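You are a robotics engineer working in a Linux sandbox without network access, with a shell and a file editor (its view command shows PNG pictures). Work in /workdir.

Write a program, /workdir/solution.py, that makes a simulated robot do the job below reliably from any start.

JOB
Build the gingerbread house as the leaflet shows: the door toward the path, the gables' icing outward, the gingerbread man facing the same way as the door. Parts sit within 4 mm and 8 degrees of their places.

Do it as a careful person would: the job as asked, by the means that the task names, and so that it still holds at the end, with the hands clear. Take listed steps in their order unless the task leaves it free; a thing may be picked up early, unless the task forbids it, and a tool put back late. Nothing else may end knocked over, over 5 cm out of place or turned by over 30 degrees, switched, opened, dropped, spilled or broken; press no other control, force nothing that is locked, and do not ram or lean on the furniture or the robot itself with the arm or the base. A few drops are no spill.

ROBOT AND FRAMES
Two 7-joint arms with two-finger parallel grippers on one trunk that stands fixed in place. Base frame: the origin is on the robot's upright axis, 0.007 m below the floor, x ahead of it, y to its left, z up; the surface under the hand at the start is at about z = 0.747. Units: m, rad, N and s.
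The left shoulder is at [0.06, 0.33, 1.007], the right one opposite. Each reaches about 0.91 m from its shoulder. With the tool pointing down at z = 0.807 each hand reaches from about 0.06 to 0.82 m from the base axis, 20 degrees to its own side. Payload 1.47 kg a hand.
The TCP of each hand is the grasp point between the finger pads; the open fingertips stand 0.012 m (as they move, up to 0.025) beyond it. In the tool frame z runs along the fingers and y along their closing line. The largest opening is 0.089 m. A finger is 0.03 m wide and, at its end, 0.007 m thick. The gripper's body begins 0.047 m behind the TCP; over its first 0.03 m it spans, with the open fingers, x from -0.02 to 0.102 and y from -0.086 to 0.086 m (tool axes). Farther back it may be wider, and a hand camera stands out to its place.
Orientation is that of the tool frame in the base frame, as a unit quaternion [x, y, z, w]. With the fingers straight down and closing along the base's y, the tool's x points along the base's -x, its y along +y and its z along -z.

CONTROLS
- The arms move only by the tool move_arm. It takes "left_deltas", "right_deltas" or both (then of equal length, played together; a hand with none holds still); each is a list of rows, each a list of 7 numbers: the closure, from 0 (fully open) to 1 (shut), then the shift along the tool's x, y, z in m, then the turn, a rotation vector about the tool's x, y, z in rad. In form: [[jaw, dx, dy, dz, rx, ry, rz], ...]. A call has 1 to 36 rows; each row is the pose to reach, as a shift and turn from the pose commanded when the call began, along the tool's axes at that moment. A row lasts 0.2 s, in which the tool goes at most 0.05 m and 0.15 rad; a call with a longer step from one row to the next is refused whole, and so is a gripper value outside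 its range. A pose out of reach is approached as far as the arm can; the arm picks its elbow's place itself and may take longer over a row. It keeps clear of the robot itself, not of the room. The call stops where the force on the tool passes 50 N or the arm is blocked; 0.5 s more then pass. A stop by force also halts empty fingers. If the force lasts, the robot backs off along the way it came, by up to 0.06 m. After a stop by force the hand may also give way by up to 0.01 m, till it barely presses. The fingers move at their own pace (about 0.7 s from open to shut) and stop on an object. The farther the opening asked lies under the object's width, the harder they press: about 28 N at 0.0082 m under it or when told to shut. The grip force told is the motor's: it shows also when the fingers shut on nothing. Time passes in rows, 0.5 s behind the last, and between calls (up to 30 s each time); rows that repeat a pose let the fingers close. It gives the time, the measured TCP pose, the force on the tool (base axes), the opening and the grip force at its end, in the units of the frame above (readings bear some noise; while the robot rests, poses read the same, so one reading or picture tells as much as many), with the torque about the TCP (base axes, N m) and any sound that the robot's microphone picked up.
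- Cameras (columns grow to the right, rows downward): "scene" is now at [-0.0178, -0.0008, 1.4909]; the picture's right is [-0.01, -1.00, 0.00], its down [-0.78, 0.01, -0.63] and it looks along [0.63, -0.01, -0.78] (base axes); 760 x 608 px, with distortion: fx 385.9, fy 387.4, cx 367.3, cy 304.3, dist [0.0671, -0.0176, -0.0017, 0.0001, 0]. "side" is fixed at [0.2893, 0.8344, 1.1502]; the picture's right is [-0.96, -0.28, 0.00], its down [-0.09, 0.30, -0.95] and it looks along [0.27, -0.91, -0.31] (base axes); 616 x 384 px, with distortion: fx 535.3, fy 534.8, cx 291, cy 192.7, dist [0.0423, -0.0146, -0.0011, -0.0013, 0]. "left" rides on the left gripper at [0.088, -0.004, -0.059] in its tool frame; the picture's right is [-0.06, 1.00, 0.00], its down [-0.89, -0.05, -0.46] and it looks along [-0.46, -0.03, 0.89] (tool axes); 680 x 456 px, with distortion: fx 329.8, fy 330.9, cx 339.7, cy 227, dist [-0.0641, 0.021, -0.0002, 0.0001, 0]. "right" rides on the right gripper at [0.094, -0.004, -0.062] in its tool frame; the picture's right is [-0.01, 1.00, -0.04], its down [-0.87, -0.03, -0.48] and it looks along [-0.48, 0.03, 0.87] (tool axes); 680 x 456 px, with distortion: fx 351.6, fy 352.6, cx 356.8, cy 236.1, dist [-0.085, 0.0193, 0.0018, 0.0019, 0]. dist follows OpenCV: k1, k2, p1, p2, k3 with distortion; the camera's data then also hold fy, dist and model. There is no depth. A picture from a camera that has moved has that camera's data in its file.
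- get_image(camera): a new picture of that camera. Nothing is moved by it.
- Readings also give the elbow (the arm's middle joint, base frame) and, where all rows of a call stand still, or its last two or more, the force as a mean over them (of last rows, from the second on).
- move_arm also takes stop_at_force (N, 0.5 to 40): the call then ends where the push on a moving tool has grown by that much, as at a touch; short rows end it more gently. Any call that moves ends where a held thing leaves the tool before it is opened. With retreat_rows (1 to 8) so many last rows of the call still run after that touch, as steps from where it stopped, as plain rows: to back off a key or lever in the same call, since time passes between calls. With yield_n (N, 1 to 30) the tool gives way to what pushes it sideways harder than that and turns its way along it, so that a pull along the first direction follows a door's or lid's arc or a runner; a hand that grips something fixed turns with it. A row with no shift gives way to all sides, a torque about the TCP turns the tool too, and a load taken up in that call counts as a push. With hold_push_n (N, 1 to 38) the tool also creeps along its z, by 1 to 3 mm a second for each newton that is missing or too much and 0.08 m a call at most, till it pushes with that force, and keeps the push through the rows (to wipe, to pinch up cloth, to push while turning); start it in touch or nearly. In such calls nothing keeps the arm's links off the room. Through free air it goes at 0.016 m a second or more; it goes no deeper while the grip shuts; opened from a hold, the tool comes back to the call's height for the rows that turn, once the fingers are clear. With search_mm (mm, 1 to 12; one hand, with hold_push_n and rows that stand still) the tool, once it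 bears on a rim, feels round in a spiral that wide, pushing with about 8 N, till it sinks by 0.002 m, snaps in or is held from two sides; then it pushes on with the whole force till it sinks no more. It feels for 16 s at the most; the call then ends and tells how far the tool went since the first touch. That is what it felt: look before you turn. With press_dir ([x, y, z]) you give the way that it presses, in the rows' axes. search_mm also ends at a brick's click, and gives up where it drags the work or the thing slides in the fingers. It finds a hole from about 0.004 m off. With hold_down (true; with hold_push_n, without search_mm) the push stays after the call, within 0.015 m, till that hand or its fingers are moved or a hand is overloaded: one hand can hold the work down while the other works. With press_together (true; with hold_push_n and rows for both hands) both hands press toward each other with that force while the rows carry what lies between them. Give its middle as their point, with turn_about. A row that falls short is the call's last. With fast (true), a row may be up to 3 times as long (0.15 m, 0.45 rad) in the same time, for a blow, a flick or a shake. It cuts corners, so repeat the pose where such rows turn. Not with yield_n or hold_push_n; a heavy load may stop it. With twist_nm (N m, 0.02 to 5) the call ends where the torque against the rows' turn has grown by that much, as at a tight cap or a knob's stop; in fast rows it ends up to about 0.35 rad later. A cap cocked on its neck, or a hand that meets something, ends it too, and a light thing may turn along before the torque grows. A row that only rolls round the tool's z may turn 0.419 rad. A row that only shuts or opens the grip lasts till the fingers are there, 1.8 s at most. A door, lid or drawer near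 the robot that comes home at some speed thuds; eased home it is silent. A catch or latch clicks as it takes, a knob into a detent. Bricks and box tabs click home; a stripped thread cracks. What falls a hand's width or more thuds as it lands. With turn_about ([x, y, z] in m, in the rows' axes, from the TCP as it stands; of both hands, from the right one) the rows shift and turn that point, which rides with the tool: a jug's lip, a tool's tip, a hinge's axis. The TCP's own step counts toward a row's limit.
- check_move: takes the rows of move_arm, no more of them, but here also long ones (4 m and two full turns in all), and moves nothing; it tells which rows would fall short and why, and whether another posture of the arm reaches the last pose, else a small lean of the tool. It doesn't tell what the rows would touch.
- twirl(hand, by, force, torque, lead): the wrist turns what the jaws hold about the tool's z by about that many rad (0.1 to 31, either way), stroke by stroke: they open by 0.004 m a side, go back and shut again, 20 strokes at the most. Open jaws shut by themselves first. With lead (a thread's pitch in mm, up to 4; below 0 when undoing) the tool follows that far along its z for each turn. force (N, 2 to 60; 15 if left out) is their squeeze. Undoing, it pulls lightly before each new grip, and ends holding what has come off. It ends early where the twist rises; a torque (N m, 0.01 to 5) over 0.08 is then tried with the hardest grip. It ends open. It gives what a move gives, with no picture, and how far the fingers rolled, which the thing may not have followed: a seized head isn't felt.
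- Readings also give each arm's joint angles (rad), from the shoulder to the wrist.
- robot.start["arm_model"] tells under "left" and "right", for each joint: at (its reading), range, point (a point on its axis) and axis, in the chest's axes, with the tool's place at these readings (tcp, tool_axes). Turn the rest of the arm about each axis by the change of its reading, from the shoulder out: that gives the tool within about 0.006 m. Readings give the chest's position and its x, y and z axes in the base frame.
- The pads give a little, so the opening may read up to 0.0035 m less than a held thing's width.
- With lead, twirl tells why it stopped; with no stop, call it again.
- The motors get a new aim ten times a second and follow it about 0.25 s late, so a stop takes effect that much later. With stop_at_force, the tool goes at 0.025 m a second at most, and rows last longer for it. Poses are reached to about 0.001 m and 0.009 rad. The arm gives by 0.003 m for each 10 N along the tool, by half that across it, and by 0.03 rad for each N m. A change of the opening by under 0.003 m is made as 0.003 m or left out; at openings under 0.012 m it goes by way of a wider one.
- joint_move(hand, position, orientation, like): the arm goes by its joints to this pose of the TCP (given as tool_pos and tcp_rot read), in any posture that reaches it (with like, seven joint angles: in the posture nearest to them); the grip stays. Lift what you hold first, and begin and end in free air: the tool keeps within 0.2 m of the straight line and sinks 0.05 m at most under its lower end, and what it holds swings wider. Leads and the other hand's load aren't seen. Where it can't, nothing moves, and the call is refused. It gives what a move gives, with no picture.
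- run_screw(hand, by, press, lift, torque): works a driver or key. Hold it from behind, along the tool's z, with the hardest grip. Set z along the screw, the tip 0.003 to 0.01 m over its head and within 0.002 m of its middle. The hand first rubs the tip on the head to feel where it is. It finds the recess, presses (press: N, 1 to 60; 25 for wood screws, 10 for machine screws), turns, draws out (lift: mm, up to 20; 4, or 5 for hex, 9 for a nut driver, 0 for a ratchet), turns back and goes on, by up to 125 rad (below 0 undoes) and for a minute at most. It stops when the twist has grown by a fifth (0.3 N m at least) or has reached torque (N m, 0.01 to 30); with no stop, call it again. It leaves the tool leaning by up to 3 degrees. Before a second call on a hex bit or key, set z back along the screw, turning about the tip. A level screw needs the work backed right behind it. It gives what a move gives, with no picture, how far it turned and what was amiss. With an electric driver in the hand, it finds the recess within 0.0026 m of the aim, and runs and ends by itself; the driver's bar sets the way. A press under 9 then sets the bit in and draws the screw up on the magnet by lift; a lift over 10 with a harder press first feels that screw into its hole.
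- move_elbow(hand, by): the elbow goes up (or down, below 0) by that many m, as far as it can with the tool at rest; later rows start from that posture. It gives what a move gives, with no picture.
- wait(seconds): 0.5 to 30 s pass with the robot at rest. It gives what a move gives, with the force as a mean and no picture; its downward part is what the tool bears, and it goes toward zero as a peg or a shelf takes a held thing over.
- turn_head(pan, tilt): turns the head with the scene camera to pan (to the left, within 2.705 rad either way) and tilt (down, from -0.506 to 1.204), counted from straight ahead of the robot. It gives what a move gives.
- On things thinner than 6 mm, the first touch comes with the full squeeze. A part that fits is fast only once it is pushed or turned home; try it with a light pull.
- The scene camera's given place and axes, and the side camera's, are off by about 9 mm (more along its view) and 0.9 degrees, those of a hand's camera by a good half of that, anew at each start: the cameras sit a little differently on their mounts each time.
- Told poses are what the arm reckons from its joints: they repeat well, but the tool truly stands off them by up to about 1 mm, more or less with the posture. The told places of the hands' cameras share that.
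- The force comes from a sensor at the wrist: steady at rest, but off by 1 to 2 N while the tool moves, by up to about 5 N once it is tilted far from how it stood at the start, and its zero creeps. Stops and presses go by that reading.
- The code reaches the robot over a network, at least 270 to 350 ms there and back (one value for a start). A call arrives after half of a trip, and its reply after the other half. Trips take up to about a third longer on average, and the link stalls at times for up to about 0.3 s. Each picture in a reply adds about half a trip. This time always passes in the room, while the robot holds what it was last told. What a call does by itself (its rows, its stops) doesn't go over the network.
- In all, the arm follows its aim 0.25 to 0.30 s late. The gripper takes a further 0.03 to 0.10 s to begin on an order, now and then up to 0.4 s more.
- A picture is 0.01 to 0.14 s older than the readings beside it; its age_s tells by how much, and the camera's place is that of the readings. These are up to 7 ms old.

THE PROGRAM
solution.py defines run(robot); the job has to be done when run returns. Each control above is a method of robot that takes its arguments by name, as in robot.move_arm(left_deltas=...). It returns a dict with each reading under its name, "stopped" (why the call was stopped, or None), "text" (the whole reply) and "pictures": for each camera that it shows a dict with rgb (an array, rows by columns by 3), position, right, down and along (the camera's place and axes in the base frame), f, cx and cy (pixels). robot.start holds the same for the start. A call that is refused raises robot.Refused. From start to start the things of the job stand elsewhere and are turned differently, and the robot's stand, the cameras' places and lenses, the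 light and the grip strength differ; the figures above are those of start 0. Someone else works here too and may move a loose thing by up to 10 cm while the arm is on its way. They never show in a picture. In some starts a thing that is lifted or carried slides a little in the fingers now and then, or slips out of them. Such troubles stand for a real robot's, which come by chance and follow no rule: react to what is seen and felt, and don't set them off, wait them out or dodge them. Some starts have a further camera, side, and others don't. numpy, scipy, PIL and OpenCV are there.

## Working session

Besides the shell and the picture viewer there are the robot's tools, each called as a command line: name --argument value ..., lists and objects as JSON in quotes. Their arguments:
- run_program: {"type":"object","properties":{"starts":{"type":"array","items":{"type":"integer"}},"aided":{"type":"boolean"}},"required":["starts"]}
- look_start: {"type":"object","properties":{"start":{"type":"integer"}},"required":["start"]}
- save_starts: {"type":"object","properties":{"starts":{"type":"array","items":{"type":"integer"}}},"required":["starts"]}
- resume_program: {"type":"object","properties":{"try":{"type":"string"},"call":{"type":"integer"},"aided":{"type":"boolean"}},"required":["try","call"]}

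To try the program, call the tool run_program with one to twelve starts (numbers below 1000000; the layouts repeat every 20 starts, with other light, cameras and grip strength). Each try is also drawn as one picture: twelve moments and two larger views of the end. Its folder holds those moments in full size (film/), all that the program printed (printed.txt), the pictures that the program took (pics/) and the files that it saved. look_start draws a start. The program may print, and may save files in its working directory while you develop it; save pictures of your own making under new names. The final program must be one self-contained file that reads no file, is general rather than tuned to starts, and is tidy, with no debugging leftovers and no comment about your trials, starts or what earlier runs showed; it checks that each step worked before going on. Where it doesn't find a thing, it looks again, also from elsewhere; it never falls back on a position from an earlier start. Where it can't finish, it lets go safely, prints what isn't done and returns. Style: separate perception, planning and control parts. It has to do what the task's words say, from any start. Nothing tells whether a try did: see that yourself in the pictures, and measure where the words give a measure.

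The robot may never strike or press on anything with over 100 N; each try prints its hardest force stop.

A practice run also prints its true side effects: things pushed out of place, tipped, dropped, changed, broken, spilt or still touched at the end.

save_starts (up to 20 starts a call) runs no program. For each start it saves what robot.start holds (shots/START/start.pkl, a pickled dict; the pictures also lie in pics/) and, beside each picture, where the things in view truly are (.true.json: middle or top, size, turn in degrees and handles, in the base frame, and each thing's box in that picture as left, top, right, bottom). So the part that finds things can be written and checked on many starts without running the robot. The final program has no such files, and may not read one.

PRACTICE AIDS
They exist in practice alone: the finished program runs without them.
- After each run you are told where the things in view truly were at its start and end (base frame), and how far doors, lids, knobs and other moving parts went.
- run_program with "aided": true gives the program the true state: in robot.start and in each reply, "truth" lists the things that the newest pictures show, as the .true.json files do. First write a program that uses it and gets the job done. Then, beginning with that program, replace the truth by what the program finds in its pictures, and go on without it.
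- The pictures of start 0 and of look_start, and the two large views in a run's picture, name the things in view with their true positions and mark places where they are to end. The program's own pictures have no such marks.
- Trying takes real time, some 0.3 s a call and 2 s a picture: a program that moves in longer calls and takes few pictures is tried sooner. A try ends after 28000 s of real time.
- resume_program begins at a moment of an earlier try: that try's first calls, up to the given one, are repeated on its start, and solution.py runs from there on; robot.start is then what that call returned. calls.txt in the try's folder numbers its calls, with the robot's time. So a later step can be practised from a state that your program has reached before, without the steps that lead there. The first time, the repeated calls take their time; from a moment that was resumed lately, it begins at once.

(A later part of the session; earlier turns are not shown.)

```bash
cd /workdir && ls && ls dev runs && wc -l src/*.py && cat src/00_geometry.py
```

```text
build.py
dev
pics
runs
shots
solution.py
src
start0
tab.py
dev:
base.py
cal.pkl
collect.py
data.py
fit.pkl
geo0.py
lib.py
m2.py
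m3.py
m4.py
m_base.py
meas.py
par.sh
pbase.pkl
pbase2.pkl
pleft.pkl
proto.py
proto_arm.py
sheet.py
t_cal.py
t_col.py
t_fit.py
t_head.py
t_model.py
t_parts.py

runs:
002_start9
003_start9
004_start9
005_start9
006_start1
006_start10
006_start11
006_start13
006_start17
006_start19
006_start2
006_start3
006_start4
006_start6
006_start7
006_start8
007_start11
008_start11
009_start11
010_start11
011_start11
012_start11
013_start7
014_start9
015_start2
016_start0
016_start10
016_start12
016_start2
016_start4
016_start7
017_start0
017_start1
017_start10
017_start11
017_start3
017_start5
017_start6
017_start8
017_start9
018_start12
018_start13
018_start14
018_start15
018_start16
018_start17
018_start18
018_start19
  113 src/00_geometry.py
  340 src/10_models.py
   51 src/15_scene.py
  461 src/20_perception.py
  152 src/30_paths.py
  114 src/40_control.py
 1231 total
"""Builds the gingerbread house as its leaflet shows.

Models describe the things and the gripper. Perception fits those models to the edges in the
pictures. Planning picks viewpoints, grips and paths. Control moves the arms. The job ties them
together and checks each step. Poses are 4 x 4 matrices; lengths are in m, named angles in degrees.
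"""
import itertools
from dataclasses import dataclass, field
from functools import cache, cached_property

import cv2
import numpy as np
from scipy import ndimage
from scipy.spatial.transform import Rotation

# ======================================================================================
# Geometry
# ======================================================================================

IDENTITY = np.eye(4)
UP = np.array([0.0, 0.0, 1.0])


def pose(rotation=np.eye(3), position=(0, 0, 0)):
    matrix = np.eye(4)
    matrix[:3, :3], matrix[:3, 3] = rotation, position
    return matrix


def shift(x=0.0, y=0.0, z=0.0):
    return pose(position=(x, y, z))


def turn(axis, degrees):
    return pose(Rotation.from_euler(axis, degrees, degrees=True).as_matrix())


def screw(step):
    """The pose given by a shift and a rotation vector."""
    return pose(Rotation.from_rotvec(step[3:]).as_matrix(), step[:3])


def about(point, motion):
    """The motion with its turn centred on the point."""
    return pose(position=point) @ motion @ pose(position=-np.asarray(point))


def inverse(matrix):
    return pose(matrix[:3, :3].T, -matrix[:3, :3].T @ matrix[:3, 3])


def carried(matrix, points):
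    return np.asarray(points) @ matrix[:3, :3].T + matrix[:3, 3]


def length(vectors):
    return np.linalg.norm(vectors, axis=-1)


def unit(vectors):
    return vectors / np.maximum(length(vectors), 1e-12)[..., None]


def dot(a, b):
    return (a * b).sum(-1)


def angle_between(a, b):
    """The angle, in degrees, of the turn from one pose to another."""
    return np.degrees(np.arccos(np.clip(((a[:3, :3] * b[:3, :3]).sum() - 1) / 2, -1, 1)))


def heading(degrees):
    return np.array([np.cos(np.radians(degrees)), np.sin(np.radians(degrees)), 0.0])


def bearing(vector):
    return np.degrees(np.arctan2(vector[1], vector[0]))


def rectangle(half_x, half_y, x=0.0, y=0.0):
    return np.array([(-1, -1), (1, -1), (1, 1), (-1, 1)]) * (half_x, half_y) + (x, y)


def arc(radius, x=0.0, y=0.0, first=0.0, last=342.0, count=20):
    angles = np.radians(np.linspace(first, last, count))
    return radius * np.c_[np.cos(angles), np.sin(angles)] + (x, y)


def mirrored(right_half):
    """A counterclockwise outline from its right half, listed from the bottom up."""
    right = [tuple(corner) for corner in right_half]
    return np.array(right + [(-x, y) for x, y in right[::-1] if x > 1e-6])


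def beads(start, end, spacing):
    """Evenly spaced points along a line."""
    count = max(1, int(round(length(end - start) / spacing)))
    return start + (np.arange(count)[:, None] + 0.5) / count * (end - start)


def trapezoids(outline):
    """Cuts a polygon into trapezoids with level tops and bottoms."""
    levels = np.unique(outline[:, 1].round(5))
    sides = list(zip(outline, np.roll(outline, -1, 0)))
    for low, high in zip(levels, levels[1:]):
        middle = (low + high) / 2
        cuts = [[a[0] + (b[0] - a[0]) * (y - a[1]) / (b[1] - a[1]) for y in (low, high)]
                for a, b in sides if (a[1] - middle) * (b[1] - middle) < 0]
        cuts.sort(key=sum)
        for left, right in zip(cuts[::2], cuts[1::2]):
            yield np.array([(left[0], low), (right[0], low), (right[1], high), (left[1], high)])
```

```bash
cd /workdir && cat src/10_models.py src/15_scene.py
```

```text
# ======================================================================================
# Models
# ======================================================================================

SPACING = 0.004
THICKNESS = 0.008
UPRIGHT = turn("x", 90)  # lays a plate's drawing into its x-z plane, the iced face toward -y
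PITCH = 35.0
RIDGE_Y, RIDGE_Z = 0.030, 0.105
SLAB, BOARD = 0.010, 0.009


@dataclass
class Pinch:
    """A way to hold a part: the pads close along the frame's y onto the patch (x, z)."""
    frame: np.ndarray
    width: float
    patch: np.ndarray
    area: float
    play: float = 0.008
    angles: tuple = tuple(range(0, 360, 15))
    offsets: tuple = (0.0,)
    penalty: float = 0.0


class Shape:
    """A rigid thing with its origin under its middle."""

    def __init__(self, name, clarity=0.55):
        self.name = name
        self.clarity = clarity  # the share of its edges that pictures can be expected to show
        self.edges = np.zeros((0, 4, 3))  # point, direction, and the normals of the two faces
        self.solids = np.zeros((0, 6, 4))  # convex pieces, as planes
        self.skin = np.zeros((0, 3))
        self.icing = np.zeros((0, 3, 3))  # point, direction, normal
        self.paint = {}  # colour -> points and normals
        self.same = [IDENTITY]  # turns that change nothing
        self.alike = [IDENTITY]  # turns that change only the decoration
        self.rests = [((0, 0, -1), 0)]  # sides it can rest on, and the regrips from there to upright
        self.pinches = []

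    def line(self, start, end, normal, other):
        points = beads(start, end, SPACING)
        rest = np.broadcast_to([unit(end - start), normal, other], (len(points), 3, 3))
        self.edges = np.concatenate([self.edges, np.concatenate([points[:, None], rest], 1)])

    def loop(self, outline, level, frame=IDENTITY, facing=1, walls=1):
        """The edges round a level face; walls is 1 round a block, -1 round a hole, 0 round a print."""
        corners = carried(frame, np.c_[outline, np.full(len(outline), level)])
        axis = frame[:3, 2]
        for start, end in zip(corners, np.roll(corners, -1, 0)):
            wall = walls * np.cross(unit(end - start), axis) if walls else facing * axis
            self.line(start, end, facing * axis, wall)

    def prism(self, outline, low, high, frame=IDENTITY, colour=None, edges=True):
        lower, upper = (carried(frame, np.c_[outline, np.full(len(outline), h)]) for h in (low, high))
        axis = frame[:3, 2]
        sides = np.cross(unit(np.roll(lower, -1, 0) - lower), axis)
        if edges:
            self.loop(outline, low, frame, -1)
            self.loop(outline, high, frame)
            for k in range(len(outline)):
                self.line(lower[k], upper[k], sides[k - 1], sides[k])
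        for piece in trapezoids(outline):
            corners = carried(frame, np.c_[piece, np.full(4, low)])
            normals = np.cross(unit(np.roll(corners, -1, 0) - corners), axis)
            normals[0], normals[2] = -frame[:3, 1], frame[:3, 1]
            planes = np.r_[np.c_[normals, dot(normals, corners)],
                           [[*-axis, -axis @ lower[0]], [*axis, axis @ upper[0]]]]
            self.solids = np.concatenate([self.solids, planes[None]])
        inside = filling(outline)
        faces = [(carried(frame, np.c_[inside, np.full(len(inside), h)]), s * axis)
                 for h, s in ((low, -1), (high, 1))]
        rim = [lower, upper]
        for k in range(len(outline)):
            foot = beads(lower[k], lower[(k + 1) % len(outline)], SPACING)
            wall = foot[:, None] + beads(low * axis, high * axis, SPACING) - low * axis
            faces.append((wall.reshape(-1, 3), sides[k]))
            rim += [foot, foot + (high - low) * axis]
        self.skin = np.concatenate([self.skin, *rim, *(points for points, _ in faces)])
        for points, normal in faces if colour else ():
            self.coat(colour, points, normal)

    def coat(self, colour, points, normal):
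        patch = np.stack([points, np.broadcast_to(normal, points.shape)], 1)
        self.paint[colour] = np.concatenate([self.paint.get(colour, np.zeros((0, 2, 3))), patch])

    def pipe(self, drawing, level, frame):
        """A line of white icing."""
        corners = carried(frame, np.c_[drawing, np.full(len(drawing), level)])
        for start, end in zip(corners, corners[1:]):
            points = beads(start, end, 0.003)
            rest = np.broadcast_to([unit(end - start), frame[:3, 2]], (len(points), 2, 3))
            self.icing = np.concatenate([self.icing, np.concatenate([points[:, None], rest], 1)])

    @cached_property
    def middle(self):
        return (self.skin.min(0) + self.skin.max(0)) / 2

    @cached_property
    def corners(self):
        return np.array(list(itertools.product(*zip(self.skin.min(0), self.skin.max(0)))))

    @cached_property
    def twins(self):
        """All turns that keep the form."""
        return [a @ b for a in self.same for b in self.alike]

    @cached_property
    def radius(self):
        return length(self.skin - self.middle).max()


def filling(outline, spacing=SPACING):
    """Points spread over the inside of a polygon."""
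    low, high = outline.min(0), outline.max(0)
    axes = [beads(low[k:k + 1], high[k:k + 1], spacing)[:, 0] for k in (0, 1)]
    contour = (outline * 1000).astype(np.float32)
    return np.array([p for p in itertools.product(*axes)
                     if cv2.pointPolygonTest(contour, (p[0] * 1000, p[1] * 1000), True) > 0.4])


def plate(name, outline, clarity, colour="baked"):
    shape = Shape(name, clarity)
    shape.prism(outline, -THICKNESS / 2, THICKNESS / 2, UPRIGHT, colour)
    shape.pinches.append(Pinch(IDENTITY, THICKNESS, filling(outline, 0.002), 5e-4,
                               offsets=(0, -0.008, 0.008, -0.018, 0.018)))
    return shape


def edge_pinch(frame, width, low, high, **options):
    """Holding a plate by two of its edges, which run from low to high along the frame's z."""
    patch = filling(rectangle(THICKNESS / 2, (high - low) / 2, 0, (high + low) / 2), 0.002)
    return Pinch(frame, width, patch, 1.0e-4, penalty=0.5, **options)


FACE = THICKNESS / 2 + 0.0005
FLAT = [((0, 1, 0), 1), ((0, -1, 0), 1)]


def gable(name):
    shape = plate(name, mirrored([(0.0505, 0), (0.0505, 0.056), (0.0593, 0.050), (0.070, 0.0645),
                                  (0.0642, 0.0683), (0.0595, 0.0633), (0, RIDGE_Z)]), 0.55)
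    shape.pipe(np.array([(-0.047, 0.064), (0, 0.0975), (0.047, 0.064)]), FACE, UPRIGHT)
    if name == "door gable":
        shape.pipe(arc(0.0083, 0, 0.077, 0, 360, 15), FACE, UPRIGHT)
        shape.pipe(np.r_[[(0.014, 0.02)], arc(0.014, 0, 0.042, 0, 180, 10), [(-0.014, 0.02)]], FACE, UPRIGHT)
    else:
        shape.pipe(arc(0.019, 0, 0.054, 0, 360, 31), FACE, UPRIGHT)
        shape.pipe(np.array([(-0.017, 0.054), (0.017, 0.054)]), FACE, UPRIGHT)
        shape.pipe(np.array([(0, 0.037), (0, 0.071)]), FACE, UPRIGHT)
    shape.alike = [IDENTITY, turn("z", 180)]
    shape.rests += [((s * 0.957, 0, -0.289), 1) for s in (-1, 1)] + [(side, 2) for side, _ in FLAT]
    for flip in shape.alike:  # too wide for the jaws, but for the wedge of foot and slope
        frame = flip @ shift(0.0505, 0, 0) @ turn("y", PITCH / 2) @ shift(-0.043, 0, 0.0283) @ turn("x", 90) \
            @ turn("y", 90)
        shape.pinches.append(edge_pinch(frame, 0.078, 0.0, 0.03, play=0.0055, angles=(90, 270), offsets=(0,)))
    return shape


def side_wall():
    shape = plate("side wall", rectangle(0.044, 0.034, 0, 0.034), 0.62)
    for frame, x in itertools.product((UPRIGHT, turn("z", 180) @ UPRIGHT), (-0.0205, 0.0205)):
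        for bar in (-1, 0, 1):
            shape.pipe(np.array([(x + bar * 0.0115, 0.024), (x + bar * 0.0115, 0.051)]), FACE, frame)
            shape.pipe(np.array([(x - 0.0115, 0.0375 + bar * 0.0135), (x + 0.0115, 0.0375 + bar * 0.0135)]),
                       FACE, frame)
    shape.same = [IDENTITY, turn("z", 180)]
    shape.alike = [IDENTITY, about((0, 0, 0.034), turn("x", 180))]
    shape.rests += [((1, 0, 0), 1), ((0, 1, 0), 2), ((0, 0, 1), 2)]
    shape.pinches.append(edge_pinch(shift(z=0.034) @ turn("x", 90) @ turn("y", 90), 0.068, -0.044, 0.044,
                                    offsets=(0, -0.012, 0.012)))
    return shape


def man():
    half = [(0.015, 0), (0.0145, 0.010), (0.0105, 0.035), (0.021, 0.036), (0.024, 0.041), (0.021, 0.046),
            (0.008, 0.048), *arc(0.0105, 0, 0.0575, -45, 90, 8)]
    shape = plate("gingerbread man", mirrored(half), 0.48)
    shape.pipe(arc(0.007, 0, 0.058, 215, 325, 6), FACE, UPRIGHT)
    for side in (-1, 1):
        shape.pipe(np.array([(side * 0.018, 0.036), (side * 0.018, 0.044)]), FACE, UPRIGHT)
        shape.pipe(np.array([(side * 0.0035, 0.0605), (side * 0.0045, 0.0605)]), FACE, UPRIGHT)
    shape.alike = [IDENTITY, turn("z", 180)]
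    shape.rests += FLAT
    shape.pinches.append(edge_pinch(turn("z", 90), 0.047, 0.037, 0.045))
    return shape


def tree():
    shape = plate("tree", mirrored([(0.0145, 0), (0.0145, 0.018), (0.027, 0.018), (0.013, 0.037), (0.020, 0.037),
                                    (0.008, 0.055), (0.013, 0.055), (0, 0.074)]), 0.38, "green")
    shape.same = [IDENTITY, turn("z", 180)]
    shape.rests += FLAT[:1]
    shape.pinches.append(edge_pinch(turn("z", 90), 0.039, 0.035, 0.039))
    return shape


def roof_panel():
    shape = Shape("roof panel")
    shape.prism(rectangle(0.0355, 0.062), 0, THICKNESS, colour="baked")
    shape.prism(arc(0.0095), THICKNESS, 0.023, colour="red")
    shape.prism(arc(0.0062), 0.026, 0.027, colour="red")
    shape.same = [IDENTITY, turn("z", 180)]
    shape.rests += [((0, 1, 0), 1), ((1, 0, 0), 1), ((0, 0, 1), 2), ((0.545, 0, 0.838), 2), ((0, 0.322, 0.947), 2)]
    gumdrop = filling(rectangle(0.003, 0.007, 0, 0.016), 0.002)
    shape.pinches = [Pinch(turn("z", yaw), 0.019, gumdrop, 7e-5, offsets=(0, -0.005, 0.005, -0.01, 0.01),
                           penalty=0.1 * bool(yaw % 90)) for yaw in range(0, 180, 30)]
    shape.pinches.append(edge_pinch(shift(z=THICKNESS / 2) @ turn("z", 90) @ turn("y", 90), 0.071, -0.062, 0.062,
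                                    offsets=(0, -0.015, 0.015)))
    return shape


def chimney():
    shape = Shape("chimney", 0.58)
    side = np.array([(-0.016, 0), (0, 0.0112), (0.016, 0), (0.016, 0.039), (-0.016, 0.039)])
    shape.prism(side, -0.013, 0.013, UPRIGHT, "baked")
    shape.prism(rectangle(0.0165, 0.0135), 0.039, 0.041, colour="white")
    shape.same = [IDENTITY, turn("z", 180)]
    shape.rests += [((1, 0, 0), 1), ((0, 1, 0), 1), ((0, 0, 1), 2)]
    shape.pinches = [Pinch(turn("z", yaw), width, filling(rectangle(half, 0.0145, 0, 0.0265), 0.002), 4e-4,
                           play=0.01, offsets=(0, -0.005, 0.005))
                     for yaw, width, half in ((0, 0.0265, 0.016), (90, 0.0325, 0.013))]
    return shape


def stick():
    shape = Shape("peppermint stick", 0.48)
    shape.prism(arc(0.006), 0, 0.055)
    for level, normal in ((0, -UP), (0.055, UP)):
        shape.coat("white", np.c_[arc(0.003), np.full(20, level)], normal)
    for level in np.arange(0.0075, 0.05, 0.01):
        shape.coat("red", np.c_[arc(0.006), np.full(20, level)], np.c_[arc(1), np.zeros(20)])
    for level in np.arange(1, 11) * 0.005:
        ring = np.c_[arc(0.006, count=10, last=324), np.full(10, level)]
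        for start, end in zip(ring, np.roll(ring, -1, 0)):
            outward = np.cross(unit(end - start), UP)
            shape.line(start, end, outward, outward)
    flips = (IDENTITY, about((0, 0, 0.0275), turn("y", 180)))
    shape.same = [flip @ turn("z", yaw) for flip in flips for yaw in range(0, 360, 15)]
    shape.rests += [((1, 0, 0), 1)]
    shape.pinches = [Pinch(IDENTITY, 0.012, filling(rectangle(0.002, 0.0275, 0, 0.0275), 0.002), 8e-5,
                           angles=tuple(range(90, 181, 15)), offsets=(0, -0.006, 0.006, -0.012, 0.012))]
    return shape


def house_base():
    shape = Shape("house base")
    shape.prism(rectangle(0.125, 0.100), -SLAB, 0, colour="white", edges=False)
    shape.loop(rectangle(0.1239, 0.099), -0.0004, walls=0)
    shape.prism(rectangle(0.057, 0.059, 0, RIDGE_Y), 0, 0.0106, edges=False)
    shape.loop(rectangle(0.0411, 0.0433, 0, RIDGE_Y), 0.0106)
    shape.loop(rectangle(0.0518, 0.0541, 0, RIDGE_Y), 0.012, walls=-1)
    for y, colour in ((-0.044, "red"), (-0.064, "green"), (-0.084, "red")):
        shape.loop(arc(0.0085, 0, y), 0, walls=0)
        shape.coat(colour, np.c_[arc(0.004, 0, y), np.zeros(20)], UP)
    for side, colour in ((-1, "green"), (1, "baked")):
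        shape.prism(rectangle(0.0208, 0.0106, side * 0.092, -0.030), 0, 0.010, colour=colour)
        shape.prism(arc(0.0104, side * 0.036, -0.072), 0, 0.0128)
        shape.loop(arc(0.0064, side * 0.036, -0.072), 0.0128, walls=-1)
    return shape


def rack_board():
    shape = Shape("rack board", 0.45)
    shape.prism(rectangle(0.075, 0.135), -BOARD, -0.0007, colour="grey")
    for half, x, y in ((0.0206, -0.042, -0.115), (0.0206, 0.042, -0.115), (0.051, 0, -0.062), (0.051, 0, -0.008),
                       (0.0575, 0, 0.050), (0.0575, 0, 0.115)):
        shape.prism(rectangle(half, 0.0104, x, y), 0, 0.0102)
    return shape


def roof_board():
    shape = Shape("roof board")
    shape.prism(rectangle(0.095, 0.145), -BOARD, -0.0007, colour="grey")
    for y in (0.0, 0.075):
        shape.prism(arc(0.0107, 0.062, y), 0, 0.0135)
        shape.loop(arc(0.0068, 0.062, y), 0.0135, walls=-1)
    return shape


def leaflet():
    shape = Shape("leaflet")
    shape.prism(rectangle(0.21, 0.1485, 0, 0.1485), -0.003, 0, shift(0, -0.097, 0.005) @ turn("x", 60), "white")
    return shape


def fingertip(opening):
    """How far the fingertips stand beyond the TCP: the fingers swing on links."""
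    return np.sqrt(0.055 ** 2 - (opening / 2 - 0.009) ** 2) - 0.0302


def gripper_boxes(opening):
    """The gripper and wrist as boxes (low corner, high corner) in the tool frame; the fingers come first."""
    gap, tip = opening / 2, fingertip(opening)
    boxes = []
    for inner, outer, back, front in ((0, 0.007, 0.020, 0), (0, 0.013, 0.038, 0.020), (0.001, 0.025, 0.050, 0.038),
                                      (0.001, 0.036, 0.070, 0.050)):
        boxes += [((-0.015, gap + inner, tip - back), (0.015, gap + outer, tip - front)),
                  ((-0.015, -gap - outer, tip - back), (0.015, -gap - inner, tip - front))]
    wide = max(0.062, gap + 0.042)
    boxes += [((-0.022, -wide, -0.10), (0.022, wide, -0.047)), ((0, -0.028, -0.11), (0.110, 0.028, -0.047)),
              ((-0.045, -0.055, -0.29), (0.045, 0.055, -0.09))]
    return np.array(boxes)


@cache
def fingers(opening):
    """What a hand's camera sees of its gripper."""
    shape = Shape("fingers")
    for low, high in gripper_boxes(opening)[:-3]:
        shape.prism(rectangle(*(high - low)[:2] / 2, *(high + low)[:2] / 2), low[2], high[2], edges=False)
    return shape


BASE, RACK_BOARD, ROOF_BOARD, LEAFLET = house_base(), rack_board(), roof_board(), leaflet()
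DOOR_GABLE, WINDOW_GABLE, SIDE_WALL = gable("door gable"), gable("window gable"), side_wall()
ROOF_PANEL, CHIMNEY, MAN, TREE, STICK = roof_panel(), chimney(), man(), tree(), stick()


def roof_place(yaw):
    return shift(0, RIDGE_Y, RIDGE_Z) @ turn("z", yaw) @ turn("y", PITCH) @ shift(x=0.0363)


# The leaflet's steps, with the places in the frame of the base, whose path runs toward -y.
STEPS = [
    (DOOR_GABLE, shift(0, RIDGE_Y - 0.049)),
    (WINDOW_GABLE, shift(0, RIDGE_Y + 0.049) @ turn("z", 180)),
    (SIDE_WALL, shift(0.047, RIDGE_Y) @ turn("z", 90)),
    (SIDE_WALL, shift(-0.047, RIDGE_Y) @ turn("z", 90)),
    (ROOF_PANEL, roof_place(180)),
    (ROOF_PANEL, roof_place(0)),
    (CHIMNEY, shift(0, RIDGE_Y, 0.1036)),
    (MAN, shift(0.092, -0.030)),
    (TREE, shift(-0.092, -0.030)),
    (STICK, shift(-0.036, -0.072)),
    (STICK, shift(0.036, -0.072)),
]


@dataclass(eq=False)
class Thing:
    shape: Shape
    pose: np.ndarray
    score: float = 0.0

    @property
    def middle(self):
        return carried(self.pose, self.shape.middle)

    @property
    def points(self):
        return carried(self.pose, self.shape.skin)

    def holds(self, points, depth=0.0):
        """Which of the points lie inside it, at least so deep."""
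        local = carried(inverse(self.pose), points)
        near = length(local - self.shape.middle) < self.shape.radius - min(depth, 0)
        heights = local[near] @ self.shape.solids[..., :3].transpose(1, 2, 0) - self.shape.solids[..., 3].T[:, None]
        near[near] = (heights < -depth).all(0).any(1)
        return near


@dataclass
class Scene:
    """What is known of the table."""
    table: float
    fixtures: list = field(default_factory=list)
    parts: list = field(default_factory=list)
    unseen: float = 0.12  # how high things may stand that have not been found

    def fixture(self, shape):
        return next((thing for thing in self.fixtures if thing.shape is shape), None)

    def things(self, without=()):
        return [thing for thing in self.fixtures + self.parts if thing not in without]

    def points(self, without=()):
        return np.concatenate([np.zeros((0, 3))] + [thing.points for thing in self.things(without)])

    def ground(self, points):
        """The height of the table, board or base slab under the points."""
        height = np.full(np.shape(points)[:-1], self.table)
        for thing in self.fixtures:
            if thing.shape is not LEAFLET:
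                local = carried(inverse(thing.pose), points)
                inside = (np.abs(local[..., :2]) < thing.shape.skin[:, :2].max(0)).all(-1)
                height = np.where(inside, np.maximum(height, thing.pose[2, 3]), height)
        return height
```

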